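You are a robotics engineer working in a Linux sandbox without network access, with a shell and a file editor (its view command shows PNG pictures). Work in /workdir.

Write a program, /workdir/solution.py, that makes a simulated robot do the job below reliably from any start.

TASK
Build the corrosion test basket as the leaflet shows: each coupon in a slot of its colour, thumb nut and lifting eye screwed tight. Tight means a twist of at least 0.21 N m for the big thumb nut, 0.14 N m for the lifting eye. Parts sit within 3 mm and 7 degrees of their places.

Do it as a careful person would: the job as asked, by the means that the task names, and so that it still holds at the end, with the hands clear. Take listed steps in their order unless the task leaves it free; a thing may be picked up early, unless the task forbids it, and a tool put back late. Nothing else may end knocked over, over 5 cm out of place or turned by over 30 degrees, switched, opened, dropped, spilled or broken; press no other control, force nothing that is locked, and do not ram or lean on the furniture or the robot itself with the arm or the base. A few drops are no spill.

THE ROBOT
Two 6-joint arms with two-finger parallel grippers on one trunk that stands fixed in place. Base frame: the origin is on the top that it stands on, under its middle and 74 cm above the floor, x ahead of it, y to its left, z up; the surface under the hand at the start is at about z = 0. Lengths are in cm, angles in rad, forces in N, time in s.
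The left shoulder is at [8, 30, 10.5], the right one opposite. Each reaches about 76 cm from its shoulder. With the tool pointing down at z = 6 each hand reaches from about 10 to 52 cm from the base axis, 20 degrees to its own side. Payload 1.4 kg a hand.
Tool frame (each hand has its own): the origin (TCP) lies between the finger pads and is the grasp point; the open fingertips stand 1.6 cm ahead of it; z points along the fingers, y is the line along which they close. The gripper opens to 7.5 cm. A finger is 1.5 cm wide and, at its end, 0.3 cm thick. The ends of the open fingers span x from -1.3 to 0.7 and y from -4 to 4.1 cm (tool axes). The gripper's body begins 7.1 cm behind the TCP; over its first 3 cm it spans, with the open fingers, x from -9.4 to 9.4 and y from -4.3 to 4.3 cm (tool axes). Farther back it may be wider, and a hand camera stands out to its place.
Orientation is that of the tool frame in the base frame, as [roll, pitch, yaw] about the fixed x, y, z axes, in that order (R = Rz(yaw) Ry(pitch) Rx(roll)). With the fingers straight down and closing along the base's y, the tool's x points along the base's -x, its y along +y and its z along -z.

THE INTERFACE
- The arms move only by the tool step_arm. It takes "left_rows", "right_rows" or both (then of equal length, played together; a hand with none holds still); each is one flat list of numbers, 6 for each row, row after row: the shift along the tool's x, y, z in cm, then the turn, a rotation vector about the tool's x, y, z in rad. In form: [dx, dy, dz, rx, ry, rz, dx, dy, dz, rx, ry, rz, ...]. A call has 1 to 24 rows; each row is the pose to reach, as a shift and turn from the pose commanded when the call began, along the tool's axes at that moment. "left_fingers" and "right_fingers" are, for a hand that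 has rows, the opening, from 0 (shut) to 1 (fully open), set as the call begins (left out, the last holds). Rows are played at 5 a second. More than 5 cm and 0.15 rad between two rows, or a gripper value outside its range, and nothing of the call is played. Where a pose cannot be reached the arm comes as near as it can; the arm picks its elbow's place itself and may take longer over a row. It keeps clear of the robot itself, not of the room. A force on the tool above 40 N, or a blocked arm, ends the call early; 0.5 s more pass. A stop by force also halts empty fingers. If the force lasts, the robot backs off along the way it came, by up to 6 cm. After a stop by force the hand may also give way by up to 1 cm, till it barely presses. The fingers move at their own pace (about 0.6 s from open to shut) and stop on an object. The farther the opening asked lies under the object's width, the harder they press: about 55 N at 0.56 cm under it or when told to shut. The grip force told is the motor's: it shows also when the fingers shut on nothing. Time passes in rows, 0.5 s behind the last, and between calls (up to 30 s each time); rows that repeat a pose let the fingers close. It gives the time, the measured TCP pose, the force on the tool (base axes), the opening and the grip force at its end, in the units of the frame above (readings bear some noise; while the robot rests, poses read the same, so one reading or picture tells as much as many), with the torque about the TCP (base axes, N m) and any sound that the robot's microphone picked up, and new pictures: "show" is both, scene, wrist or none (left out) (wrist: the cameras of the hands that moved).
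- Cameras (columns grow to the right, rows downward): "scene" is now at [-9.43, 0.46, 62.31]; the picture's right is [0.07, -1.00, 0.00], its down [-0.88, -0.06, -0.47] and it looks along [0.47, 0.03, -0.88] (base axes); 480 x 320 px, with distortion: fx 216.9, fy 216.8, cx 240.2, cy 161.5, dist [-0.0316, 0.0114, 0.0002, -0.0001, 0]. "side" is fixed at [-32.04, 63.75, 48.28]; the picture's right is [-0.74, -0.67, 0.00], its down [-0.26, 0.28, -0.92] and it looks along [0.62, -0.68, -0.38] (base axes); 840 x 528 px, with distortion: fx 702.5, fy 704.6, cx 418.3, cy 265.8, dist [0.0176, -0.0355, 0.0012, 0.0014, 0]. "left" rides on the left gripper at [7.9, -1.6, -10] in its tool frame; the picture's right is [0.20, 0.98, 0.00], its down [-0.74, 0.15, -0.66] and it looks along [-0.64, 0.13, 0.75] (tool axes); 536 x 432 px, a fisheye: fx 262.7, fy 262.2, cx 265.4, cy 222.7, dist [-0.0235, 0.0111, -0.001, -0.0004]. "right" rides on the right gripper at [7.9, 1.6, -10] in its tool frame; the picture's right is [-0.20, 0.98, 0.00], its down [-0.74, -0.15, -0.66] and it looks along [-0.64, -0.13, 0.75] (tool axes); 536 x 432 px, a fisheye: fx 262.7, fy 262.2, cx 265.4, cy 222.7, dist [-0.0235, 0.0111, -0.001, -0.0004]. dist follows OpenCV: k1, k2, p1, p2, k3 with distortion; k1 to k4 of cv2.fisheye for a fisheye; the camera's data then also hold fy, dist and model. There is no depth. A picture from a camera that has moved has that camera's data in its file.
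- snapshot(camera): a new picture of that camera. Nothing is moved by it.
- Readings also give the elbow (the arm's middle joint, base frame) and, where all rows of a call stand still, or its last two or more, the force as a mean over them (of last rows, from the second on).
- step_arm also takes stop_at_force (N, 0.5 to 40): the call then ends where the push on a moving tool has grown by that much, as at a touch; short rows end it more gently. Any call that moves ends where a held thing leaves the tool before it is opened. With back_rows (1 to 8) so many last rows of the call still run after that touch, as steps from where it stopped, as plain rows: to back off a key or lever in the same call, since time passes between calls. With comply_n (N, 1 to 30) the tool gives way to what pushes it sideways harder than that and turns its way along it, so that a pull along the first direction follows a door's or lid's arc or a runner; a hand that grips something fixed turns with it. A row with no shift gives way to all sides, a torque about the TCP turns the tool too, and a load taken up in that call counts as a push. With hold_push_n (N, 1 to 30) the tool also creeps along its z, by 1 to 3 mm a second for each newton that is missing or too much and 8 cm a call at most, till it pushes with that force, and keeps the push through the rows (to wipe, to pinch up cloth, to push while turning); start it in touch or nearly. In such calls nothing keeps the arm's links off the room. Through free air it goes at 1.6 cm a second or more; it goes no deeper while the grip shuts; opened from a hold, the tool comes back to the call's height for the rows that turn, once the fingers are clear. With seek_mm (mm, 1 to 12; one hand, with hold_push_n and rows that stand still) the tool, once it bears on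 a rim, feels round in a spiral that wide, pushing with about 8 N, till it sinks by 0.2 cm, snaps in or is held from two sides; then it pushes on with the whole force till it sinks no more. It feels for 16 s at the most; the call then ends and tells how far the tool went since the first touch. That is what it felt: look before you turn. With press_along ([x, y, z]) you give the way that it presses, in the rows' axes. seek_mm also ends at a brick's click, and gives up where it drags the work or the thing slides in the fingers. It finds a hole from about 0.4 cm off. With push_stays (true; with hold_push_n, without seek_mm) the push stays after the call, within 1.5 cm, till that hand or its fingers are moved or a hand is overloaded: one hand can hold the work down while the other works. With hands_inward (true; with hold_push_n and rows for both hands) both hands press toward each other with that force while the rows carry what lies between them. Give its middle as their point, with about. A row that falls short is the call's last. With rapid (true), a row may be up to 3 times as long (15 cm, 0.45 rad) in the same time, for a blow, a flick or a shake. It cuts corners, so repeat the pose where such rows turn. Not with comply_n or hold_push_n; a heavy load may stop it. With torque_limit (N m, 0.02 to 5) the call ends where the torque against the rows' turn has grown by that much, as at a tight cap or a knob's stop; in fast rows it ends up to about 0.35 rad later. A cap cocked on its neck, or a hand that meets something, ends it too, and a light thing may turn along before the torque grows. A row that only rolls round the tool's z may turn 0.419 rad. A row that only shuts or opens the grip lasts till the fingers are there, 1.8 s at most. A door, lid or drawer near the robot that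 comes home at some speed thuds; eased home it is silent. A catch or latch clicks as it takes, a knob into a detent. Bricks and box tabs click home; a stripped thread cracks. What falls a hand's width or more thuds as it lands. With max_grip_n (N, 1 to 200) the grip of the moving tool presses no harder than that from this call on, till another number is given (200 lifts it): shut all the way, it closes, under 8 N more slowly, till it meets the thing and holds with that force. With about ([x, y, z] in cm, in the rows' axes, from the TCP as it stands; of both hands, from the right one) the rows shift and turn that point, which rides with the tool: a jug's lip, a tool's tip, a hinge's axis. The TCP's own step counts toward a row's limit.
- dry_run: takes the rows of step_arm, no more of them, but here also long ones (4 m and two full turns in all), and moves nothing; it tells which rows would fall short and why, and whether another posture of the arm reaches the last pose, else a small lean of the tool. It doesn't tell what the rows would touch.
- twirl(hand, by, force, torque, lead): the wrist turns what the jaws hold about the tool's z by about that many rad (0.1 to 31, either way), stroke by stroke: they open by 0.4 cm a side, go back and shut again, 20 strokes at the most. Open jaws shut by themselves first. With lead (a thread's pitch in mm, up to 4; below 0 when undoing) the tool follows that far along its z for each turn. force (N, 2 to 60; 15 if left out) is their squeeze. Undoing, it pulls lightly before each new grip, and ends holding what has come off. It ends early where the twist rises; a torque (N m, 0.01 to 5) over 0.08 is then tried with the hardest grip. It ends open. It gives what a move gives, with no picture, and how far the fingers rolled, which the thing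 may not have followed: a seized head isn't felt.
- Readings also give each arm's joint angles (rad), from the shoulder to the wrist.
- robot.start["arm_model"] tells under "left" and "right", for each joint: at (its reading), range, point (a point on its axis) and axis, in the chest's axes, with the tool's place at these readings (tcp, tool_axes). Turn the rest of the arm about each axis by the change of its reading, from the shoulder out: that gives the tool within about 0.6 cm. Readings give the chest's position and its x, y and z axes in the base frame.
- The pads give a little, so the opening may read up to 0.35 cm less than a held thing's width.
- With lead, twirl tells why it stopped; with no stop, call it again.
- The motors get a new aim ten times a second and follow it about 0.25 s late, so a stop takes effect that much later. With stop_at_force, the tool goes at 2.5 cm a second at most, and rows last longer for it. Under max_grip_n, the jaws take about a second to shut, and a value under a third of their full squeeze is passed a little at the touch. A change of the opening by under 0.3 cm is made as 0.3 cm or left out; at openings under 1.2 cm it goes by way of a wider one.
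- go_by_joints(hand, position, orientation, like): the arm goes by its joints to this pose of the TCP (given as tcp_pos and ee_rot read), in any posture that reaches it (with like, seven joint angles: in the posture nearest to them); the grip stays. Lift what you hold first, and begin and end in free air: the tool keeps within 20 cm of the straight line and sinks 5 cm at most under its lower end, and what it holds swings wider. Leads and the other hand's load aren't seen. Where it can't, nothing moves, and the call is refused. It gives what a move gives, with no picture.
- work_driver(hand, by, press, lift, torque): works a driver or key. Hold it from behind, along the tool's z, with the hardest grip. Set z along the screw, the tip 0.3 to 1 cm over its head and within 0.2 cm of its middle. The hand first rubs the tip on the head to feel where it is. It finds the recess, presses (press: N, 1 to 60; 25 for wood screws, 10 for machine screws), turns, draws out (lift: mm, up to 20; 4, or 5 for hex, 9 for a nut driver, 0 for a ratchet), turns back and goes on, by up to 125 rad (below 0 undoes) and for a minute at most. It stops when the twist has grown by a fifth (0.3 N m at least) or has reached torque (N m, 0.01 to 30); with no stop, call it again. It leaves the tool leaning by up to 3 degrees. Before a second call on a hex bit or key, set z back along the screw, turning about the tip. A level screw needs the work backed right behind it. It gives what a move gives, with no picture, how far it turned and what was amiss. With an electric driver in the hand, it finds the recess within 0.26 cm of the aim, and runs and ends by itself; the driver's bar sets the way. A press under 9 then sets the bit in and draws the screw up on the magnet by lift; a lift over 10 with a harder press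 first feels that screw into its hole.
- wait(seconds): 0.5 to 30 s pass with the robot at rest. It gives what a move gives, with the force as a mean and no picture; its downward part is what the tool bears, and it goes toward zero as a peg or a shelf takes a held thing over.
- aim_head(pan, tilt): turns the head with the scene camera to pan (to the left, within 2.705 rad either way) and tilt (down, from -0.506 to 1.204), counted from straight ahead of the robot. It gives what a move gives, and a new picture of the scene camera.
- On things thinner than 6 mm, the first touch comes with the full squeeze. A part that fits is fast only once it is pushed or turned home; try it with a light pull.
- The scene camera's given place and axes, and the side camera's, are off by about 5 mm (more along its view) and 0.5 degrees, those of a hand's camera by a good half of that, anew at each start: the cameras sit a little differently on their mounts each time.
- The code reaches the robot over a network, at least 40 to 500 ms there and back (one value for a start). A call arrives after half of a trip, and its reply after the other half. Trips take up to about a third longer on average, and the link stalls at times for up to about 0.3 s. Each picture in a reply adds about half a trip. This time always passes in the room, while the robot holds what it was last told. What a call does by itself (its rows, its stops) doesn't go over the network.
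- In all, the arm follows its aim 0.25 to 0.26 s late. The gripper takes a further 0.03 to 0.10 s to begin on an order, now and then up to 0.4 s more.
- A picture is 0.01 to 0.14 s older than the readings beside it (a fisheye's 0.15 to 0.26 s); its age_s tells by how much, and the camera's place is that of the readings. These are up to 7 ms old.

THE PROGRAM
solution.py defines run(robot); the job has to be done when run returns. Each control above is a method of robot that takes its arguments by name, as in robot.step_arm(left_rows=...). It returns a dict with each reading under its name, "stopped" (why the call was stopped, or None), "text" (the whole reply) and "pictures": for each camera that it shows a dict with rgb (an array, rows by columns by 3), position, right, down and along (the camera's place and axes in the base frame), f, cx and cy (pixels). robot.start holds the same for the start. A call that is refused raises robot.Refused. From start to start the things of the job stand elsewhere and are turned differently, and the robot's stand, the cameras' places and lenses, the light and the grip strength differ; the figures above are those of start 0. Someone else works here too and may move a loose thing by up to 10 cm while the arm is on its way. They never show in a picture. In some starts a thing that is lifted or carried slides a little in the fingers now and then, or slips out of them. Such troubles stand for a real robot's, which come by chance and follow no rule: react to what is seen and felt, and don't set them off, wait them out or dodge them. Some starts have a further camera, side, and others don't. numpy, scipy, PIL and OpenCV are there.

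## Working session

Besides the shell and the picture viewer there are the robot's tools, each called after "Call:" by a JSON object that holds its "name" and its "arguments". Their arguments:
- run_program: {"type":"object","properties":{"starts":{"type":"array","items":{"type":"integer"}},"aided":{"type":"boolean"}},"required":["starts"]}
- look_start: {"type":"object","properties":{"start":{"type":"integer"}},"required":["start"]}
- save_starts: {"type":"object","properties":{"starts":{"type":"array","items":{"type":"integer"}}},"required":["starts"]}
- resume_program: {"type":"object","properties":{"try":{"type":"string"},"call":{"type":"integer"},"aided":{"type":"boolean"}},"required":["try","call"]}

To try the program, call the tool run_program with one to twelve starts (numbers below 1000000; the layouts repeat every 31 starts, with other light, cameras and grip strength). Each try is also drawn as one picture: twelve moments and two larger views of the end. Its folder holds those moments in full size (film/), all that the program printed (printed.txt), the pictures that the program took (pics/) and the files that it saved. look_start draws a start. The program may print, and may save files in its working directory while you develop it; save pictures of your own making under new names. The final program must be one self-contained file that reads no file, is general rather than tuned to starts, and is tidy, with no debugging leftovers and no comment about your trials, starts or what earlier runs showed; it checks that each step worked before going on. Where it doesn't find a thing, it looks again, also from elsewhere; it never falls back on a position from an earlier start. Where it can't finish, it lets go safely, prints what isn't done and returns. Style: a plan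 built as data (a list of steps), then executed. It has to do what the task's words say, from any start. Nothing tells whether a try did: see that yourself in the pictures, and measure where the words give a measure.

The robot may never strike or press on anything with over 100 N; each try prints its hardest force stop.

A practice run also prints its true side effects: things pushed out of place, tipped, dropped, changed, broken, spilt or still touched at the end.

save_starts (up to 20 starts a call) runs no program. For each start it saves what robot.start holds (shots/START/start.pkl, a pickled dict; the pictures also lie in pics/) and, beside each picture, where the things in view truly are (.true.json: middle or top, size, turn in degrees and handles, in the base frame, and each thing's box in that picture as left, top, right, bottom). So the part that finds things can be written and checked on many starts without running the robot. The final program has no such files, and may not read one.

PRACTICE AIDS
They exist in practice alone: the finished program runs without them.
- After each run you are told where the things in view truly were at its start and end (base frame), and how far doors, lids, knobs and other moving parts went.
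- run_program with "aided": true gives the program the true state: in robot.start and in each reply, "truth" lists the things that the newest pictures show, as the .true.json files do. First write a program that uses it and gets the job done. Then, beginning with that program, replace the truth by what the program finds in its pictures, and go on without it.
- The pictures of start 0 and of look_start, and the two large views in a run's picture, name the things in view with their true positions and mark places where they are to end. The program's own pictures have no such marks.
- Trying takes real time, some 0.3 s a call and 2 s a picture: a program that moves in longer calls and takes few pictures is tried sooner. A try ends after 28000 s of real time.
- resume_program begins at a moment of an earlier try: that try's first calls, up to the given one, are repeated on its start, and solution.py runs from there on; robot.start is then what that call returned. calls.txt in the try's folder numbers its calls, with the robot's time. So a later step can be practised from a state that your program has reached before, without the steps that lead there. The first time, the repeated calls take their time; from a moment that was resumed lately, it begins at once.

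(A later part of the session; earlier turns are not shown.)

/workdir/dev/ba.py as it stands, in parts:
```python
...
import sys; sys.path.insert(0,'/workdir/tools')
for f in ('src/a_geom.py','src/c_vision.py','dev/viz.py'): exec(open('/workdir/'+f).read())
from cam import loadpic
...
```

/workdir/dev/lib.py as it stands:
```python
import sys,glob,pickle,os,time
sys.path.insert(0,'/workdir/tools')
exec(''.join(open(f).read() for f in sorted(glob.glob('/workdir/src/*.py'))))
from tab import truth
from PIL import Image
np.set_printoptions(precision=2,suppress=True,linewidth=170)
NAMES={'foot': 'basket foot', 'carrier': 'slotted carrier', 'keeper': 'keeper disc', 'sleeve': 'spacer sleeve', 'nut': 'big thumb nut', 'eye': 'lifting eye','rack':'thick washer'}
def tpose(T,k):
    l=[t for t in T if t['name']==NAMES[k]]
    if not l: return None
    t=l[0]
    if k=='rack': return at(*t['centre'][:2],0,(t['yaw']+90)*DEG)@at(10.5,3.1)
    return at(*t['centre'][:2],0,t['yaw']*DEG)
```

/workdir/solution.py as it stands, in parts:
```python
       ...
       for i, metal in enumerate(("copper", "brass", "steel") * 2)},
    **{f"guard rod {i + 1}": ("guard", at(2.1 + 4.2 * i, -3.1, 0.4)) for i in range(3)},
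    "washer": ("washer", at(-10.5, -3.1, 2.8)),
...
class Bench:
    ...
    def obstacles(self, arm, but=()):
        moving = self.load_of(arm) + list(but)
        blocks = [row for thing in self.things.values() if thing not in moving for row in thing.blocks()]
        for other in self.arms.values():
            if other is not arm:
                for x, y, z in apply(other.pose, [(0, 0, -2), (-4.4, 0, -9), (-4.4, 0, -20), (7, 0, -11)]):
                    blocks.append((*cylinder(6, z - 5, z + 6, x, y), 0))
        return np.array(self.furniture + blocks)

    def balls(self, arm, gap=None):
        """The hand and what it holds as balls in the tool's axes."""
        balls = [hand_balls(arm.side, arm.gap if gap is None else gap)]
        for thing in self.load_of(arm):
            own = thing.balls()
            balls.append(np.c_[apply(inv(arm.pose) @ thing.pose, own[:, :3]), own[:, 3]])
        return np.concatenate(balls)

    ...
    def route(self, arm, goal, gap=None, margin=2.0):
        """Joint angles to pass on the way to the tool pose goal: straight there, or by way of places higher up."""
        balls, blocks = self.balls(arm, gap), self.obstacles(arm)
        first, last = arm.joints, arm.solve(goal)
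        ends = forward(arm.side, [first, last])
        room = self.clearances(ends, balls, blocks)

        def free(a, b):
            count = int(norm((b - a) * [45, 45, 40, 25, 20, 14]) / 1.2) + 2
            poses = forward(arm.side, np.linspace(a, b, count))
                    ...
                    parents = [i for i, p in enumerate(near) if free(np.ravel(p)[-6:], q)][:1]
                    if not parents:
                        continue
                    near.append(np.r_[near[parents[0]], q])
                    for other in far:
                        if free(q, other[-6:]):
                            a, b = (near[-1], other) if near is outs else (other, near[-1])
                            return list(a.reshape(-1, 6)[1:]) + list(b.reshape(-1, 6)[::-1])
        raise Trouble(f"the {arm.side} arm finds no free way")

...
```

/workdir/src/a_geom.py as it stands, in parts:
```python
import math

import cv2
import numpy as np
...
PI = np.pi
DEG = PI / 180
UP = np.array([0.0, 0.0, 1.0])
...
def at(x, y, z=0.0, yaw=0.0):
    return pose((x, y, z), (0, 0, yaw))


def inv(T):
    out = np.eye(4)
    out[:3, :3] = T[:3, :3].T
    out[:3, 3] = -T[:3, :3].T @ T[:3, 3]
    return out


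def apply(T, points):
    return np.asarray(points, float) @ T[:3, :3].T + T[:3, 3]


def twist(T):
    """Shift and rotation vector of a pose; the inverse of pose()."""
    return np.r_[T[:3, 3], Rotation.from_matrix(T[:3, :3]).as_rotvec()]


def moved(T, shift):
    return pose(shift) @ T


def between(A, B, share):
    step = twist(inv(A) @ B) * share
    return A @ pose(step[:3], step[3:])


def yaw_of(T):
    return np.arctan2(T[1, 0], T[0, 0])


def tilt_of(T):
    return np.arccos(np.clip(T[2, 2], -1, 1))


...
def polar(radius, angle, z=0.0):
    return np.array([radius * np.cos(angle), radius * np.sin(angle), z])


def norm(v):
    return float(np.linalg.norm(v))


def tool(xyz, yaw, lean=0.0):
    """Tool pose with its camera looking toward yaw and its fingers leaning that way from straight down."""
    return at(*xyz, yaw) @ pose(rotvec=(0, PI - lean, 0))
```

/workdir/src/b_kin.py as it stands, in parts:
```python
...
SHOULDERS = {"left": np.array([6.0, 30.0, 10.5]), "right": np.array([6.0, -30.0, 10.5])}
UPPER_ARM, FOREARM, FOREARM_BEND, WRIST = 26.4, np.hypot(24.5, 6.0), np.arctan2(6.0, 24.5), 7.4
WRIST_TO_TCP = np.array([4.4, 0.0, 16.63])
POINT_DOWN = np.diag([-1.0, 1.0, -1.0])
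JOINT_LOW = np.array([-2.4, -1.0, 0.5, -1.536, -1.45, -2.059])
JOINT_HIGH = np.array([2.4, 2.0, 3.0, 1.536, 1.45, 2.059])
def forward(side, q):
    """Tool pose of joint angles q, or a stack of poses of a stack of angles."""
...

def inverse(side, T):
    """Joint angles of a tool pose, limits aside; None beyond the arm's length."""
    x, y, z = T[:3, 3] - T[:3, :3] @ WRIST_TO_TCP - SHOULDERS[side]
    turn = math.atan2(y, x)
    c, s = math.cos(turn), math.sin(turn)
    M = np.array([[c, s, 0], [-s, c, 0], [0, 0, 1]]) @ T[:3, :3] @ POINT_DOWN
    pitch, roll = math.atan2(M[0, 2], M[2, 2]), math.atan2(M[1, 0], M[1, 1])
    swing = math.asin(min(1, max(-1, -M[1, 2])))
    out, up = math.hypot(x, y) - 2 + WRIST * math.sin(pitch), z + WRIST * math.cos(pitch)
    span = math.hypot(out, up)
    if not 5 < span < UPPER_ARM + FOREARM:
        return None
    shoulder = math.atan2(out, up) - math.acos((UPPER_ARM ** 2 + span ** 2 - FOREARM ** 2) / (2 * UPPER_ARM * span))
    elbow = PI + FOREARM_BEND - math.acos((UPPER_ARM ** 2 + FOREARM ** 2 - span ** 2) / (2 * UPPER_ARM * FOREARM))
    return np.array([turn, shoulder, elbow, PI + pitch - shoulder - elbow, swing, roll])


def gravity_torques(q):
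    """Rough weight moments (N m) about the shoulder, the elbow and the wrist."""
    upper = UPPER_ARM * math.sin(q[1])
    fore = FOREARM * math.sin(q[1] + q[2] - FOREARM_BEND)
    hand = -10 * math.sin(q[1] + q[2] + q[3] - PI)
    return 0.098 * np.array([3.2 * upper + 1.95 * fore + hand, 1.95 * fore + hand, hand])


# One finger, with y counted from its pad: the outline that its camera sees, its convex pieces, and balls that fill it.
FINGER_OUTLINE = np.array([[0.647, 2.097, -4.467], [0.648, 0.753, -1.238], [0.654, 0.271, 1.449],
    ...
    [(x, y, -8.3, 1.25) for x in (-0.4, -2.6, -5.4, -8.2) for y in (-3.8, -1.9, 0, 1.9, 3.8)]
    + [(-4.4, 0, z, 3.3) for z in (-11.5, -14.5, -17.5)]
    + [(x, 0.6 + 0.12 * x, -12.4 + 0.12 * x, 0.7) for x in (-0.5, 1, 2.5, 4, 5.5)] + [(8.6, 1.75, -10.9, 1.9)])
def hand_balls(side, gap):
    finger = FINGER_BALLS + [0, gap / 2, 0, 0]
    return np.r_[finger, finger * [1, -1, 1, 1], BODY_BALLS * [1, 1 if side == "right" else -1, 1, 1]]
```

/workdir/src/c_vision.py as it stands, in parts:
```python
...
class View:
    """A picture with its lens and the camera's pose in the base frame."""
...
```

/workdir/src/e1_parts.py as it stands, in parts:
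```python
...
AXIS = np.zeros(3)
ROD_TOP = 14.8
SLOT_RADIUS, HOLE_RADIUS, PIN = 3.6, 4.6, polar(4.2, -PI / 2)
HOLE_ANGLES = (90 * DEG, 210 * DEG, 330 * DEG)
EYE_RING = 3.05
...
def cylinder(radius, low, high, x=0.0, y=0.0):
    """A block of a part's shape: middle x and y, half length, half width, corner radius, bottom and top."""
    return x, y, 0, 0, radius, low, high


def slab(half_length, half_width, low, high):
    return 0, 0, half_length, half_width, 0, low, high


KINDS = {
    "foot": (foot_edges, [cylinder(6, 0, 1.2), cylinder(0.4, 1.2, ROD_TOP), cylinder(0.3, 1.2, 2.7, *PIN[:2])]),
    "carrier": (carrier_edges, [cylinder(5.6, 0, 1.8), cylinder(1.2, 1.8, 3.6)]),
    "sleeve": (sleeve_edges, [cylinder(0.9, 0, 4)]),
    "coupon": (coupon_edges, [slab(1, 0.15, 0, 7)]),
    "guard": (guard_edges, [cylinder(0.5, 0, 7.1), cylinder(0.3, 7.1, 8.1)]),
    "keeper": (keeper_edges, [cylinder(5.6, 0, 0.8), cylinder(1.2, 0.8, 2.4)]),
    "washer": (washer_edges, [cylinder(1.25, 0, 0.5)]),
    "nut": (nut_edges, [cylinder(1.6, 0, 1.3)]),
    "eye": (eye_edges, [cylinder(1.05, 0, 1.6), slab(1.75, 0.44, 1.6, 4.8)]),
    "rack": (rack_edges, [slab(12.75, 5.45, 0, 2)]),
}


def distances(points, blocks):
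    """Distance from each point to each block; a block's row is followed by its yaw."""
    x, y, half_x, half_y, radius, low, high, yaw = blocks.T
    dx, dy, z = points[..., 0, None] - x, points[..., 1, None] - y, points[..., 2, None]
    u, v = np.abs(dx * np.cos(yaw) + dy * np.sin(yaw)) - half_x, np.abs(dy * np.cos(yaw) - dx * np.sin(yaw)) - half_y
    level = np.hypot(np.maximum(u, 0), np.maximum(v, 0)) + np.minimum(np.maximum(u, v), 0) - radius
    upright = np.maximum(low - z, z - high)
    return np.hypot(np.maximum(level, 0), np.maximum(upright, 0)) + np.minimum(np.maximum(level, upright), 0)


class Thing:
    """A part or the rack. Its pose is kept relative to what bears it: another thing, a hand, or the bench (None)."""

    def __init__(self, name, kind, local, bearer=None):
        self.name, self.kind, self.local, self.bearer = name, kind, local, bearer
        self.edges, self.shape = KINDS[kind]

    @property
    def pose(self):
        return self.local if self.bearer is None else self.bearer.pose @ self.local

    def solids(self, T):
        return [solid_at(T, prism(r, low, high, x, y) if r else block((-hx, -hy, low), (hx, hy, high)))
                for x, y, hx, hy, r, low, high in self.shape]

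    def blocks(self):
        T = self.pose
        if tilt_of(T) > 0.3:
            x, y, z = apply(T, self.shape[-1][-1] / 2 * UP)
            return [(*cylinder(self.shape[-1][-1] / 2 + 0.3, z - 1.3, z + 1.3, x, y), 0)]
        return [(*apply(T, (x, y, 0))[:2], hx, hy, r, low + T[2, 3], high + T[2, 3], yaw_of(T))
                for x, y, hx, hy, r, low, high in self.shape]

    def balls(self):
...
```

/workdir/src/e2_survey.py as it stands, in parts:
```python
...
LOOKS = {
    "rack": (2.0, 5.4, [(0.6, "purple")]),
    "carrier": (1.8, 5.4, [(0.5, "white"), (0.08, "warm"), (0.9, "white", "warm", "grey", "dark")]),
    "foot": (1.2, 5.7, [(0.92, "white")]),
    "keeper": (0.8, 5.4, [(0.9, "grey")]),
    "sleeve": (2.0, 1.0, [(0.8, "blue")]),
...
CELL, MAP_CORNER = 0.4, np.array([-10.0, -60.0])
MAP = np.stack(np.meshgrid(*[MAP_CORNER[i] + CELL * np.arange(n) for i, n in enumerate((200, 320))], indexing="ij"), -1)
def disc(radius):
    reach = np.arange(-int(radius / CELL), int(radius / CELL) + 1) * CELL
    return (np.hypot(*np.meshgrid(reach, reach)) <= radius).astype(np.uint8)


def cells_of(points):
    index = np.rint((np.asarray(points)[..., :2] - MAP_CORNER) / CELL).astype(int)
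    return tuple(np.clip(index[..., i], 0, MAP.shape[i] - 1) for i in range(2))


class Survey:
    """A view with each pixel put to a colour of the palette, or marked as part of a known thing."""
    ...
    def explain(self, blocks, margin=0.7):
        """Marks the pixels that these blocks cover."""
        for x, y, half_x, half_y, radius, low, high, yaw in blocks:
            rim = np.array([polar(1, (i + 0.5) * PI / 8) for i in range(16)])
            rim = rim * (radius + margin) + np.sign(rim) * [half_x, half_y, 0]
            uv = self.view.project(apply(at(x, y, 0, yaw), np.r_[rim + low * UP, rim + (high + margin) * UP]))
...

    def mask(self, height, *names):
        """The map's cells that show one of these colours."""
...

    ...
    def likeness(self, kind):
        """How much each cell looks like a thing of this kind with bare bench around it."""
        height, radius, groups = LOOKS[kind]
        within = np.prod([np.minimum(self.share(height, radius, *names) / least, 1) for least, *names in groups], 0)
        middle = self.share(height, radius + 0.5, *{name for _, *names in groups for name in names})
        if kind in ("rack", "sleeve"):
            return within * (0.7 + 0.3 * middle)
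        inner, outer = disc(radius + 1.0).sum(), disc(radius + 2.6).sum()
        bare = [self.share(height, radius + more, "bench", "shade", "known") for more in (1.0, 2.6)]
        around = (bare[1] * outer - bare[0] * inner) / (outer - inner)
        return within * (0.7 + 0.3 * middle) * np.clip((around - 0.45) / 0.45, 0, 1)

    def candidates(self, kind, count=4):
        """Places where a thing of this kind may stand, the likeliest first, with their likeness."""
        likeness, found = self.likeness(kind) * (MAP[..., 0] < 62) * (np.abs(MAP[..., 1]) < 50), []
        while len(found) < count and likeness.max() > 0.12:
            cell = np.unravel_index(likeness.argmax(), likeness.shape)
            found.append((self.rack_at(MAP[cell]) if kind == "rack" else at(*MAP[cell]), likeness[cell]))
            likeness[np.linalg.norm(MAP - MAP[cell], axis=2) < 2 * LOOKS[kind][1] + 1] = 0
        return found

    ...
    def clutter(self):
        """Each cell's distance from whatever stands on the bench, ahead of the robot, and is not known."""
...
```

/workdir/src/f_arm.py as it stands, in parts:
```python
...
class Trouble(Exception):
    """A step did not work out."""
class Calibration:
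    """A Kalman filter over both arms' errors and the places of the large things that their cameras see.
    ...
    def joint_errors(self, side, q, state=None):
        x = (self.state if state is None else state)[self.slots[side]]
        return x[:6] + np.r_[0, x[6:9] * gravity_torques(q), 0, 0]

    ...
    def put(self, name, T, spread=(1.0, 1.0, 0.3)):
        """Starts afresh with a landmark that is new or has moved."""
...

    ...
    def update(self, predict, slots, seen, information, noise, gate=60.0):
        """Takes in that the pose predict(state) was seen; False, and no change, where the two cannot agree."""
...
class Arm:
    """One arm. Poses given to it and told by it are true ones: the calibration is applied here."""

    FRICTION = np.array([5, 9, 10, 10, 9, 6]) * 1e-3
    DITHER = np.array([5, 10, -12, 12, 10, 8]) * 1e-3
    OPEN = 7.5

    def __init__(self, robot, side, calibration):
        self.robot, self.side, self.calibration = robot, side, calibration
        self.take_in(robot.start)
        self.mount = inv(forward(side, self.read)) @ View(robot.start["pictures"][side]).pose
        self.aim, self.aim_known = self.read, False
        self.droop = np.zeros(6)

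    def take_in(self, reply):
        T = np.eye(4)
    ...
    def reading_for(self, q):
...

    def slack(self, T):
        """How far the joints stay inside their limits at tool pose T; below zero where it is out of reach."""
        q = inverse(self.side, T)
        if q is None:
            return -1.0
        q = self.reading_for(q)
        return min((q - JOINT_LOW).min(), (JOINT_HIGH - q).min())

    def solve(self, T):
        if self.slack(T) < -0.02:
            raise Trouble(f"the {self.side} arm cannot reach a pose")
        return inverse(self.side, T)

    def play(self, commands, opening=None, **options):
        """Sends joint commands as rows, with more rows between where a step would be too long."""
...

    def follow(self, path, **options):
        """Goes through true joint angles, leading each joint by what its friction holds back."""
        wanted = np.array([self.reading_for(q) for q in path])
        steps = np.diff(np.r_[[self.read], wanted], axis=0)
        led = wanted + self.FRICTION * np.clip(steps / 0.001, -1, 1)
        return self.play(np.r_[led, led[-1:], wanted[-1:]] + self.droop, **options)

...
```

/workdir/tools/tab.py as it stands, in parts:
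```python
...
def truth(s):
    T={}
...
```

```bash
cd /workdir && python3 - <<'EOF'
p='src/b_kin.py'; s=open(p).read()
a=s.index('def inverse('); b=s.index('def gravity_torques')
s=s[:a]+'''def inverse(side, T):
    """Joint angles of a tool pose or a stack of them, limits aside. Beyond its length the arm is stretched out."""
    x, y, z = np.moveaxis(T[..., :3, 3] - T[..., :3, :3] @ WRIST_TO_TCP - SHOULDERS[side], -1, 0)
    turn = np.arctan2(y, x)
    M, c, s = T[..., :3, :3] @ POINT_DOWN, np.cos(turn)[..., None], np.sin(turn)[..., None]
    ahead, aside = c * M[..., 0, :] + s * M[..., 1, :], c * M[..., 1, :] - s * M[..., 0, :]
    pitch, roll = np.arctan2(ahead[..., 2], M[..., 2, 2]), np.arctan2(aside[..., 0], aside[..., 1])
    swing = np.arcsin(np.clip(-aside[..., 2], -1, 1))
    out, up = np.hypot(x, y) - 2 + WRIST * np.sin(pitch), z + WRIST * np.cos(pitch)
    span = np.hypot(out, up)
    corner = lambda a, b, opposite: np.arccos(np.clip((a * a + b * b - opposite ** 2) / (2 * a * b), -1, 1))
    shoulder = np.arctan2(out, up) - corner(UPPER_ARM, span, FOREARM)
    elbow = PI + FOREARM_BEND - corner(UPPER_ARM, FOREARM, span)
    return np.stack([turn, shoulder, elbow, PI + pitch - shoulder - elbow, swing, roll], -1)


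def gravity_torques(q):
    """Rough weight moments (N m) about the shoulder, the elbow and the wrist."""
    upper = UPPER_ARM * np.sin(q[..., 1])
    fore = FOREARM * np.sin(q[..., 1] + q[..., 2] - FOREARM_BEND)
    hand = 10 * np.sin(q[..., 1] + q[..., 2] + q[..., 3])
    return 0.098 * np.stack([3.2 * upper + 1.95 * fore + hand, 1.95 * fore + hand, hand], -1)


'''+s[s.index("# One finger"):]
s=s.replace("+ [(-4.4, 0, z, 3.3) for z in (-11.5, -14.5, -17.5)]","+ [(-4.4, 0, z, 3.3) for z in (-11.5, -14.5, -17.5)] + [(-4.4, 0, -22, 4.5)]")
open(p,'w').write(s)
p='src/a_geom.py'; s=open(p).read()
s=s.replace("import math\n\n","")
s=s.replace('''def tool(''','''def turned(T, centre, angle):
    """The pose T turned about the upright line through centre."""
    return at(*centre[:2], 0, angle) @ at(*-centre[:2]) @ T


def tool(''')
open(p,'w').write(s)

p='src/e2_survey.py'; s=open(p).read()
s=s.replace('''        if kind in ("rack", "sleeve"):
            return within * (0.7 + 0.3 * middle)
''','''        if kind == "rack":
            return within * middle
''').replace('"bench", "shade", "known") for more','"bench", "shade", "blue", "known") for more').replace("np.clip((around - 0.45) / 0.45, 0, 1)","np.clip((around - 0.4) / 0.5, 0.2, 1)").replace("likeness.max() > 0.12","likeness.max() > 0.1")
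open(p,'w').write(s)

p='src/e1_parts.py'; s=open(p).read()
a=s.index('KINDS = {'); b=s.index('def distances')
s=s[:a]+'''KINDS = {
    "foot": (foot_edges, [cylinder(6, 0, 1.2), cylinder(0.3, 1.2, 2.7, *PIN[:2]), cylinder(0.4, 1.2, ROD_TOP)]),
    "carrier": (carrier_edges, [cylinder(5.6, 0, 1.8), cylinder(1.2, 1.8, 3.6)]),
    "sleeve": (sleeve_edges, [cylinder(0.9, 0, 4)]),
    "coupon": (coupon_edges, [slab(1, 0.15, 0, 7)]),
    "guard": (guard_edges, [cylinder(0.5, 0, 7.1), cylinder(0.3, 7.1, 8.1)]),
    "keeper": (keeper_edges, [cylinder(5.6, 0, 0.8), cylinder(1.2, 0.8, 2.4)]),
    "washer": (washer_edges, [cylinder(1.25, 0, 0.5)]),
    "nut": (nut_edges, [cylinder(1.6, 0, 1.3)]),
    "eye": (eye_edges, [cylinder(1.05, 0, 1.6), slab(1.75, 0.44, 1.6, 4.8)]),
    "rack": (rack_edges, [slab(12.75, 5.45, 0, 2)]),
}
EYE_LYING = pose((0, 2.3, 1.38), (104 * DEG, 0, 0))


'''+s[b:]
s=s.replace('''        self.edges, self.shape = KINDS[kind]
''','''        self.edges, self.shape = KINDS[kind]
        self.sighted = False
''')
s=s.replace('''    def solids(self, T):''','''    @property
    def middle(self):
        return apply(self.pose, (self.shape[-1][-1] if self.kind != "foot" else 2) / 2 * UP)

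    @property
    def root(self):
        return self.bearer.root if isinstance(self.bearer, Thing) else self

    def solids(self, T):''')
s=s.replace('''            x, y, z = apply(T, self.shape[-1][-1] / 2 * UP)
            return [(*cylinder(self.shape[-1][-1] / 2 + 0.3, z - 1.3, z + 1.3, x, y), 0)]
''','''            balls = self.balls()
            return [(*cylinder(r, z - r, z + r, x, y), 0) for (x, y, z), r in zip(apply(T, balls[:, :3]), 1.2 * balls[:, 3])]
''')
open(p,'w').write(s)

p='src/f_arm.py'; s=open(p).read()
s=s.replace('''        return x[:6] + np.r_[0, x[6:9] * gravity_torques(q), 0, 0]''','''        return x[:6] + (x[6:9] * gravity_torques(q)) @ np.eye(6)[1:4]''')
a=s.index('    def slack(self, T):'); b=s.index('    def solve')
s=s[:a]+'''    def slack(self, T):
        """How far the joints stay inside their limits at tool pose T (or a stack); below zero where it is out of reach."""
        q = self.reading_for(inverse(self.side, T))
        return np.minimum(q - JOINT_LOW, JOINT_HIGH - q).min(-1)

'''+s[b:]
a=s.index('    def follow('); 
s=s[:a]+'''    def command_for(self, path):
        """The joint commands under which the arm, with what it carries, rests at these true joint angles."""
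        path = np.atleast_2d(path)
        heights = forward(self.side, (path[:, None] + 1e-4 * np.eye(7, 6)).reshape(-1, 6))[:, 2, 3].reshape(-1, 7)
        sag = self.load * (heights[:, :6] - heights[:, 6:]) / 1e-4 / 100 / self.STIFFNESS
        return self.reading_for(path) + sag + self.droop

    def follow(self, path, **options):
        """Goes through true joint angles, leading each joint by what its friction holds back."""
        wanted = self.command_for(path)
        led = wanted + self.FRICTION * np.clip(np.diff(np.r_[[self.joints], path], axis=0) / 0.001, -1, 1)
        self.play(np.r_[led, led[-1:], wanted[-1:]], **options)

    def straight(self, T, start=None, pace=1.5, **options):
        """Moves the tool along a straight line, pace cm a row."""
        start = self.pose if start is None else start
        step = twist(inv(start) @ T)
        count = int(max(norm(step[:3]) / pace, norm(step[3:]) / (0.05 * pace))) + 1
        self.follow([self.solve(between(start, T, (i + 1) / count)) for i in range(count)], **options)

    def miss(self, T, point):
        """How far a point that rides with the tool is from where tool pose T would have it."""
        return apply(self.pose, point) - apply(T, point)

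    def settle(self, T, point=AXIS, within=0.07, tries=3):
        """Shakes the joints out of their friction, ever less, until the point is where tool pose T has it."""
        wanted = self.solve(T)
        for attempt in range(tries + (not self.aim_known)):
            askew = norm(twist(inv(T) @ self.pose)[3:])
            if self.aim_known and norm(self.miss(T, point) * [1, 1, 0.5]) < within and askew < 0.2 * within:
                return
            shakes = [size * (-1) ** i * self.DITHER for i, size in enumerate(np.linspace(2.4, 0.6, 7))] + [0]
            self.play([self.command_for(wanted)[0] + shake for shake in shakes])
            if self.aim_known:
                self.droop = np.clip(self.droop + 0.6 * (wanted - self.joints), -0.04, 0.04)
            else:
                self.aim, self.aim_known, self.droop = self.read, True, np.zeros(6)

    def fingers(self, opening, force=200, rows=3):
        self.play([self.aim] * rows, opening, max_grip_n=force)


'''
s=s.replace('''                self.aim, self.aim_known = self.read, False
                return reply["stopped"]
        return None
''','''                self.aim, self.aim_known = self.read, False
                raise Trouble(f"the {self.side} arm was stopped: {reply['stopped']}")
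''')
s=s.replace("        self.droop = np.zeros(6)\n","        self.droop, self.load, self.parked = np.zeros(6), 0.0, False\n")
s=s.replace("    OPEN = 7.5\n","    STIFFNESS = np.array([80, 80, 80, 10, 10, 10])\n    OPEN = 7.5\n")
open(p,'w').write(s)
EOF
cat > src/g_bench.py <<'EOF'
# ---------------------------------------------------------------- what is on the bench

RACK_SEATS = {
    **{f"coupon {i + 1}": ("coupon", at(4.2 * i - 10.5, 3.1, 0.4, PI / 2)) for i in range(6)},
    **{f"guard rod {i + 1}": ("guard", at(2.1 + 4.2 * i, -3.1, 0.4)) for i in range(3)},
    "washer": ("washer", at(-10.5, -3.1, 2.8)),
}
# The bench top, the robot's mast and the arms' bases.
FIXTURES = [(*cylinder(200, -5, 0), 0), (*cylinder(5.4, 0, 5.5), 0), (*cylinder(4.4, 0, 12), 0),
            (*cylinder(3.2, 0, 60, -1.0), 0)] + [(*cylinder(5.0, 0, 15, x, y), 0) for x, y, _ in SHOULDERS.values()]
CLUTTER_HEIGHT = 17.0
JOINT_LEVERS = np.array([45, 45, 40, 25, 20, 14])


class Bench:
    """The arms, the things as last seen, and ways to move among them."""

    def __init__(self, robot):
        self.robot = robot
        self.calibration = Calibration()
        self.arms = {side: Arm(robot, side, self.calibration) for side in SHOULDERS}
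        self.things = {}
        self.clutter = np.full(MAP.shape[:2], 99.0)
        self.random = np.random.default_rng(0)

    def add(self, name, T):
        """Notes a thing that stands on the bench, roughly at T."""
        thing = self.things.setdefault(name, Thing(name, name, T))
        thing.local, thing.bearer, thing.sighted = T, None, False
        if name in Calibration.LANDMARKS:
            self.calibration.put(name, T)
        if name == "rack" and "washer" not in self.things:
            self.things.update({part: Thing(part, kind, seat, thing) for part, (kind, seat) in RACK_SEATS.items()})
        return thing

    def borne_by(self, bearer):
        return [thing for thing in self.things.values() if thing.bearer is bearer]

    def family(self, thing):
        return [thing] + [member for child in self.borne_by(thing) for member in self.family(child)]

    def load_of(self, arm):
        return [member for held in self.borne_by(arm) for member in self.family(held)]

    def obstacles(self, but=()):
        standing = [thing for thing in self.things.values() if thing not in but and thing.root.bearer is None]
        return np.array(FIXTURES + [row for thing in standing for row in thing.blocks()])

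    def balls(self, arm, gap):
        """The hand and what it holds as balls in the tool's axes."""
        balls = [hand_balls(arm.side, gap)]
        for thing in self.load_of(arm):
            own = thing.balls()
            balls.append(np.c_[apply(inv(arm.pose) @ thing.pose, own[:, :3]), own[:, 3]])
        return np.concatenate(balls)

    def room(self, poses, balls, blocks):
        """For each pose, how far each ball stays from the blocks and the clutter."""
        points = balls[:, :3] @ np.swapaxes(poses[:, :3, :3], 1, 2) + poses[:, None, :3, 3]
        low, high = points.min((0, 1)) - 5, points.max((0, 1)) + 5
        size = blocks[:, 2:5].sum(1)[:, None]
        near = ((blocks[:, :2] + size > low[:2]) & (blocks[:, :2] - size < high[:2])).all(1) & (blocks[:, 6] > low[2])
        free = np.hypot(self.clutter[cells_of(points)], np.maximum(points[..., 2] - CLUTTER_HEIGHT, 0))
        if near.any():
            free = np.minimum(free, distances(points.astype(np.float32), blocks[near].astype(np.float32)).min(2))
        return free - balls[:, 3]

    def route(self, arm, goal, gap, margin):
        """Joint angles to pass on the way to the tool pose goal: straight there, or by way of places higher up."""
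        balls, blocks = self.balls(arm, gap), self.obstacles()
        first, last = arm.joints, arm.solve(goal)
        ends = forward(arm.side, [first, last])
        room = self.room(ends, balls, blocks)

        def free(a, b):
            count = int(norm((b - a) * JOINT_LEVERS) / 1.0) + 2
            poses = forward(arm.side, np.linspace(a, b, count))
            away = np.linalg.norm(poses[:, None, :3, 3] - ends[:, :3, 3], axis=2)
            needed = np.minimum(margin, (np.minimum(room, 1.0).min(1) - 0.2 + 0.2 * away).min(1))
            return all((self.room(poses[i::4], balls, blocks).min(1) >= needed[i::4]).all() for i in range(min(4, count)))

        def above(T, q, rise):
            for lean in (0, 10, 20, 30, 45, 60):
                raised = moved(T, rise * UP)
                raised[:3, :3] = pose(rotvec=polar(lean * DEG, q[0] - PI / 2))[:3, :3] @ T[:3, :3]
                if arm.slack(raised) > 0.05:
                    return [inverse(arm.side, raised)]
            return []

        def anywhere(q):
            turn = q[0] + self.random.normal(0, 0.3)
            place = SHOULDERS[arm.side] + polar(self.random.uniform(18, 42), turn, self.random.uniform(4, 20))
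            T = tool(place, turn + self.random.uniform(-1, 1), self.random.uniform(0.3, 0.9))
            return [inverse(arm.side, T)] if arm.slack(T) > 0.05 else []

        if free(first, last):
            return [last]
        outs, ins = [first], [last]
        for rise in (2, 4, 7, 11, 16, 22) + (None,) * 60:
            for near, far, T in ((outs, ins, ends[0]), (ins, outs, ends[1])):
                for q in above(T, near[0], rise) if rise else anywhere(near[0]):
                    parent = next((way for way in near if free(way[-6:], q)), None)
                    if parent is None:
                        continue
                    near.append(np.r_[parent, q])
                    for other in far:
                        if free(q, other[-6:]):
                            a, b = (near[-1], other) if near is outs else (other, near[-1])
                            return list(a.reshape(-1, 6)[1:]) + list(b.reshape(-1, 6)[::-1])
        raise Trouble(f"the {arm.side} arm finds no free way")

    def go(self, arm, goal, opening=None, margin=2.2):
        """Brings the tool to the pose goal, clear of everything, with the other arm out of the way."""
        for other in self.arms.values():
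            if other is not arm and not arm.parked == other.parked == False or False:
                pass
        self.travel(arm, goal, opening, margin)

    def travel(self, arm, goal, opening, margin):
        path, last = [], arm.joints
        for q in self.route(arm, goal, max(arm.gap, opening or 0), margin):
            count = int(norm((q - last) * JOINT_LEVERS) / (3.0 if arm.load > 8 else 5.5)) + 2
            path += list(last + np.outer(0.5 - 0.5 * np.cos(np.arange(1, count + 1) * PI / count), q - last))
            last = q
        arm.parked = False
        arm.follow(np.array(path), opening=opening)

    def park(self, arm):
        if not arm.parked:
            self.travel(arm, forward(arm.side, PARKED * [1 if arm.side == "left" else -1, 1, 1, 1, 1, 1]), None, 3.0)
            arm.parked = True


EOF
python3 - <<'EOF'
p='/workdir/src/g_bench.py'; s=open(p).read()
s=s.replace('''            if other is not arm and not arm.parked == other.parked == False or False:
                pass
''','''            if other is not arm:
                self.park(other)
''').replace("JOINT_LEVERS =","PARKED = np.array([1.5, 0.0, 1.35, 1.3, 0, 0])\nJOINT_LEVERS =")
open(p,'w').write(s)
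EOF
cat > src/h_plan.py <<'EOF'
# ---------------------------------------------------------------- choosing grips

PAD = np.array([0.05, 0.0, 1.1])
YAWS = np.arange(24) * 15 * DEG


class Handle:
    """The ways to hold a kind of part: one for each lean and yaw of the tool, with the pads on the part's axis.

    tip is the height of the fingertips on the part; keyed parts are held at these yaws only;
    a part looks the same when turned by symmetry steps of yaw."""

    def __init__(self, kind, tip, width, weight, symmetry=1, keyed=range(24), leans=range(-30, 51, 10)):
        self.width, self.weight, self.symmetry = width, weight, symmetry
        self.hover = KINDS[kind][1][-1][-1] - tip + 1.2
        sink = lambda lean: 0 if kind == "eye" else 0.45 * np.cos(lean) + 0.62 * abs(np.sin(lean))
        self.holds = np.array([[tool((tip + sink(lean)) * UP, yaw, lean) @ pose(-PAD) for yaw in YAWS]
                               for lean in np.array(leans) * DEG])
        balls = hand_balls("left", width + 1.8)
        points = balls[:, :3] @ np.swapaxes(self.holds[..., :3, :3], -1, -2) + self.holds[..., None, :3, 3]
        room = distances(points, np.array(Thing(kind, kind, np.eye(4)).blocks())).min(-1) - balls[:, 3]
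        self.usable = (room / needed_room(balls)).min(-1) > 0.7
        self.usable[:, [i for i in range(24) if i not in keyed]] = False


def needed_room(balls):
    """The fingertips may come closer to things than the rest of the hand."""
    return 0.12 + 0.07 * np.linalg.norm(balls[:, :3] - PAD, axis=1) * (balls[:, 2] < 0.5)


HANDLES = {
    "foot": Handle("foot", 10.5, 0.8, 12.3, 24),
    "carrier": Handle("carrier", 2.05, 2.4, 2.0, 24, leans=(-25, -20, -15, 0, 15, 30, 45)),
    "sleeve": Handle("sleeve", 2.3, 1.8, 0.0),
    "coupon": Handle("coupon", 5.4, 0.3, 0.3, 12, (0, 12), range(-30, 51, 5)),
    "guard": Handle("guard", 5.6, 1.0, 0.4),
    "keeper": Handle("keeper", 1.05, 2.4, 1.0, 8),
    "washer": Handle("washer", -0.2, 2.5, 0.0),
    "nut": Handle("nut", 0.25, 3.2, 0.4),
    "eye": Handle("eye", EYE_RING, 3.5, 0.4, 1, (6, 18), [*range(-110, -39, 10), *range(40, 111, 10)]),
}
COLLAR = Handle("eye", 0.9, 2.1, 0.4, 1, (0, 12), range(-20, 31, 10))


class Grip:
    """An arm, the tool's pose in the part's axes, and where it is to put the part."""

    def __init__(self, merit, arm, hold, goal):
        self.merit, self.arm, self.hold, self.goal = merit, arm, hold, goal


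class Planner:
    """Finds the arm and the grip that suit a part both where it is and where it is to go."""

    def __init__(self, bench):
        self.bench = bench

    def rate(self, arm, thing, T, rise, wanted, spare=1.8, handle=None):
        """The merit of each wanted hold on the thing at pose T, reached from rise cm above; 0 where it will not do."""
        handle = handle or HANDLES[thing.kind]
        tools, merits = T @ handle.holds[wanted], np.zeros(wanted.shape)
        slack = np.minimum(arm.slack(tools), arm.slack(moved(tools, rise * UP)))
        merit, reached = np.zeros(len(tools)), slack > 0.04
        if reached.any():
            balls = hand_balls(arm.side, handle.width + spare)
            room = self.bench.room(tools[reached], balls, self.bench.obstacles(self.bench.family(thing)))
            ratio = room / needed_room(balls)
            tips, rest = ratio[:, balls[:, 2] > 0.5].min(1), ratio[:, balls[:, 2] <= 0.5].min(1)
            lean = np.arccos(-tools[reached, 2, 2])
            merit[reached] = (np.minimum(slack[reached] / 0.2, 1) + np.minimum(rest / 2, 1) + 0.6 - 0.5 * lean) \
                * (rest > 0.8) * (tips > 0.3)
        merits[wanted] = np.maximum(merit, 0)
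        return merits

    def at_rest(self, arm, thing, T, wanted=True):
        handle = HANDLES[thing.kind]
        return self.rate(arm, thing, T, 3.0 if tilt_of(T) > 0.3 else handle.hover, handle.usable & wanted)

    def at_goal(self, arm, thing, goal, rise):
        """Merits at the goal, by the tool's lean and its yaw in the goal's axes."""
        handle = HANDLES[thing.kind]
        wanted = np.any([np.roll(handle.usable, i, 1) for i in range(0, 24, handle.symmetry)], 0)
        return self.rate(arm, thing, goal, rise, wanted, 0.9)

    @staticmethod
    def pair(arm, handle, picks, places, goal):
        shifts = np.arange(0, 24, handle.symmetry)
        turned_places = np.array([np.roll(places, -shift, 1) for shift in shifts])
        least = np.minimum(picks, turned_places)
        merit = (least > 0) * (0.7 * least + 0.15 * (picks + turned_places))
        k, lean, yaw = np.unravel_index(merit.argmax(), merit.shape)
        return Grip(merit[k, lean, yaw], arm, handle.holds[lean, yaw], goal @ at(0, 0, 0, YAWS[shifts[k]]))

    def direct(self, thing, goal, rise):
        """The best grip for taking the thing straight to the goal, and the best merit at the goal alone."""
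        grips, best_place = [], 0.0
        for arm in self.bench.arms.values():
            places = self.at_goal(arm, thing, goal, rise)
            picks = self.at_rest(arm, thing, thing.pose, places.any(1)[:, None])
            grips.append(self.pair(arm, HANDLES[thing.kind], picks, places, goal))
            best_place = max(best_place, places.max())
        return max(grips, key=lambda grip: grip.merit), best_place

    def free_places(self, radius, but):
        """Places between the arms where a thing of this radius can stand, and the room around it there."""
        places = np.array([(x, y, 0.5) for x in np.arange(12, 42, 1.5) for y in np.arange(-24, 24.1, 1.5)])
        blocks = self.bench.obstacles(but)[1:]
        blocks[:, 5] = 0
        room = np.minimum(distances(places, blocks).min(1), self.bench.clutter[cells_of(places)] - 2) - radius
        return places[room > 1.2, :2], room[room > 1.2]

    def detour(self, thing, goal, rise):
        """The best grip for putting the thing down somewhere from where it can go straight to the goal."""
        handle, arms = HANDLES[thing.kind], list(self.bench.arms.values())
        picks = {arm: self.at_rest(arm, thing, thing.pose) for arm in arms}
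        places = {arm: self.at_goal(arm, thing, goal, rise) for arm in arms}
        spots, room = self.free_places(max(thing.shape[0][4], 2.5), self.bench.family(thing))
        reach = np.array([np.linalg.norm(spots - shoulder[:2], axis=1) for shoulder in SHOULDERS.values()])
        order = np.argsort(np.maximum(reach.max(0), 38) - 2 * np.minimum(room, 6))
        resting, best, tried = moved(thing.pose, -thing.middle * [1, 1, 0]), Grip(0.0, None, None, None), []
        for spot in spots[order]:
            if len(tried) == 12 or best.merit > 1.8:
                break
            if all(norm(spot - other) > 5 for other in tried):
                tried.append(spot)
                for T in (at(*spot, 0, yaw) @ resting for yaw in YAWS[::2]):
                    there = {arm: self.at_rest(arm, thing, T, (picks[arm] > 0) | places[arm].any(1)[:, None]) for arm in arms}
                    onward = max(self.pair(arm, handle, there[arm], places[arm], goal).merit for arm in arms)
                    for arm in arms:
                        merits = np.minimum(np.minimum(picks[arm], there[arm]), onward)
                        if merits.max() > best.merit:
                            best = Grip(merits.max(), arm, handle.holds.reshape(-1, 4, 4)[merits.argmax()], T)
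        return best

    def stroke(self, thing, T, rise):
        """The best arm and hold for half turns of a part at T; the hold is the one in the middle of the stroke."""
        handle, grips = COLLAR if thing.kind == "eye" else HANDLES[thing.kind], []
        for arm in self.bench.arms.values():
            wanted = np.tile(handle.usable.any(1)[:, None], 24)
            merits = self.rate(arm, thing, T, rise, wanted, 5.2 - handle.width, handle)
            merits = np.min([np.roll(merits, shift, 1) for shift in range(-7, 8)], 0)
            grips.append(Grip(merits.max(), arm, handle.holds.reshape(-1, 4, 4)[merits.argmax()], T))
        return max(grips, key=lambda grip: grip.merit)

    def rehearse(self, steps, station, limit):
        """The cost of the steps with the foot at this station; gives up at the limit."""
        things, cost = self.bench.things, 0.0
        before = [(thing, thing.local, thing.bearer) for thing in things.values()]
        things["foot"].local = station
        for step in steps:
            if cost >= limit:
                break
            thing = things[step.part]
            if step.action == "screw":
                merit = self.stroke(thing, station @ step.seat, 1.5).merit
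            else:
                grip, at_goal = self.direct(thing, station @ step.seat, step.rise)
                merit = max(grip.merit, 0.45 * at_goal if thing.bearer is None else 0)
                thing.local, thing.bearer = step.seat, things["foot"]
            cost += (2.6 - merit) ** 2 if merit else 50
        for thing, local, bearer in before:
            thing.local, thing.bearer = local, bearer
        return cost

    def station(self, steps):
        """Where to build: a grip that moves the foot there, or None where it stands well as it is."""
        foot = self.bench.things["foot"]
        spots, room = self.free_places(6.0, [foot])
        left, right = (np.linalg.norm(spots - shoulder[:2], axis=1) for shoulder in SHOULDERS.values())
        awkward = (np.maximum(left - 35, 0) + np.maximum(right - 32, 0) + np.maximum(26 - np.minimum(left, right), 0)
                   + np.maximum(18 - spots[:, 0], 0) + np.maximum(3 - room, 0))
        best, least, tried = None, self.rehearse(steps, foot.pose, np.inf) - 1.5, []
        for spot in spots[np.argsort(awkward)]:
            if len(tried) >= (5 if least < 10 else 14):
                break
            if all(norm(spot - other) > 3.5 for other in tried):
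                tried.append(spot)
                options = []
                for station in (at(*spot, 0, yaw_of(foot.pose) + yaw) for yaw in YAWS[::2]):
                    grip = self.direct(foot, station, 5.5)[0]
                    if grip.merit:
                        options.append((0.3 * (2.6 - grip.merit) ** 2 + self.rehearse(steps[:1], station, np.inf), grip))
                for _, grip in sorted(options, key=lambda option: option[0])[:2]:
                    cost = 0.3 * (2.6 - grip.merit) ** 2 + self.rehearse(steps, grip.goal, least)
                    if cost < least:
                        best, least = grip, cost
        return best, least


EOF
cat > src/k_job.py <<'EOF'
# ---------------------------------------------------------------- the plan

class Step:
    """One line of the leaflet. seat is the part's place on the foot; it first meets its guide at the height entry,
    and a pin or the rods' tips at the height catch. torque is the twist to which a screwed part is brought."""

    def __init__(self, action, part, seat=None, entry=ROD_TOP, catch=None, torque=None):
        self.action, self.part, self.seat, self.entry, self.catch, self.torque = action, part, seat, entry, catch, torque
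        self.rise = None if seat is None else entry - seat[2, 3] + 0.8


def make_plan(coupon_for_slot):
    return [
        Step("stand", "foot"),
        Step("fit", "carrier", at(0, 0, 1.2), catch=2.7),
        Step("fit", "sleeve", at(0, 0, 4.8)),
        *[Step("fit", coupon, at(*polar(SLOT_RADIUS, i * PI / 3, 1.6), i * PI / 3), entry=3.0)
          for i, coupon in enumerate(coupon_for_slot)],
        *[Step("fit", f"guard rod {i + 1}", at(*polar(HOLE_RADIUS, angle, 1.6)), entry=3.0)
          for i, angle in enumerate(HOLE_ANGLES)],
        Step("fit", "keeper", at(0, 0, 8.8), catch=9.7),
        Step("fit", "washer", at(0, 0, 11.2)),
        Step("fit", "nut", at(0, 0, 12.85)),
        Step("screw", "nut", at(0, 0, 11.7), torque=0.21),
        Step("fit", "eye", at(0, 0, 14.0)),
        Step("screw", "eye", at(0, 0, 13.0), torque=0.14),
    ]
EOF
cat > dev/p1.py <<'EOF'
exec(open('/workdir/dev/lib.py').read())
class R: pass
def world(s):
    r=R(); r.start=pickle.load(open(f'/workdir/shots/{s}/start.pkl','rb')); b=Bench(r); T=truth(s)
    for k in LOOKS:
        P=tpose(T,k)
        if k=='eye': P=P@at(0,0,0,PI/2)@EYE_LYING
        b.add(k,P)
    S=Survey(View(r.start['pictures']['scene'])); S.explain(b.obstacles()[len(FIXTURES):],2.5)
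    taken=S.mask(0.,'white')&(MAP[...,0]>42)&(np.abs(MAP[...,1])<24)
    taken=cv2.morphologyEx(taken.astype(np.uint8),cv2.MORPH_OPEN,disc(1.3)); b.clutter=CELL*cv2.distanceTransform(1-taken,cv2.DIST_L2,5)
    return b
def desc(g,T):
    if not g.merit: return '-'
    G=T@g.hold; q=inverse(g.arm.side,G); lean=np.arcsin(-G[2,0])/DEG
    return f'{g.arm.side[0]}{g.merit:.1f}({lean:.0f})'
if __name__=='__main__':
  for s in map(int,sys.argv[1:]):
    b=world(s); P=Planner(b); steps=make_plan([f'coupon {i+1}' for i in range(6)])[1:]; t0=time.time(); foot=b.things['foot']
    g,c=P.station(steps); out=f'{s} t{time.time()-t0:.0f} cost {c:.1f} {foot.pose[:2,3]} '
    if g: foot.local=g.goal; out+=f'-> {g.goal[:2,3]} {desc(g,g.goal)} '
    for st in steps:
        t=b.things[st.part]; goal=foot.pose@st.seat
        if st.action=='screw': g=P.stroke(t,goal,1.5); out+=' scr:'+desc(g,goal); continue
        g,_=P.direct(t,goal,st.rise); out+=' '+t.kind[:2]+':'
        if g.merit<1.2 and t.bearer is None:
            d=P.detour(t,goal,st.rise)
            if d.merit>g.merit: out+='via'+desc(d,t.pose); t.local=d.goal; g,_=P.direct(t,goal,st.rise)
        out+=desc(g,g.goal); t.local,t.bearer=st.seat,foot
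    print(out,flush=True)
EOF
python3 dev/p1.py 0 1 2 3
```

```text
0 t2 cost 4.3 [16.5  8.7] -> [15.  -4.5] l2.4(20)  ca:l2.0(-25) sl:r2.3(30) co:r2.6(0) co:r2.6(0) co:r2.2(10) co:r2.3(-15) co:r2.3(35) co:r2.6(-5) gu:r2.6(0) gu:r2.6(0) gu:r2.5(10) ke:l2.4(20) wa:r2.5(10) nu:r2.4(10) scr:r2.1(0) ey:vial1.9(-6)l1.9(90) scr:r1.8(0)
1 t2 cost 4.0 [21.1 18.2] -> [21.   7.5] l2.4(20)  ca:l2.3(-25) sl:r2.3(30) co:l2.6(5) co:l2.5(10) co:r2.5(10) co:r2.5(10) co:l2.3(35) co:r2.3(30) gu:r2.5(10) gu:r2.5(10) gu:r2.3(30) ke:l2.4(20) wa:l2.5(10) nu:r2.4(20) scr:l2.1(0) ey:- scr:l1.8(0)
2 t4 cost 4.9 [43.4  4. ] -> [13.5  4.5] l2.3(30)  ca:l2.2(-25) sl:l2.3(-30) co:r2.6(5) co:r2.2(15) co:l2.0(15) co:r2.3(35) co:r2.6(5) co:r2.5(10) gu:r2.1(10) gu:r2.6(0) gu:r2.5(10) ke:l2.4(20) wa:l2.4(20) nu:l2.4(10) scr:l1.6(0) ey:l1.5(90) scr:l1.3(0)
3 t3 cost 2.6 [25.1 -2. ] -> [16.5 -4.5] l2.4(20)  ca:l2.0(-25) sl:r2.2(30) co:r2.6(5) co:r2.6(0) co:r2.5(5) co:r2.3(35) co:r2.3(35) co:r2.6(0) gu:r2.6(0) gu:r2.5(-10) gu:r2.6(0) ke:l2.4(20) wa:r2.5(10) nu:r2.4(10) scr:r2.1(0) ey:r1.6(90) scr:r1.8(0)
```

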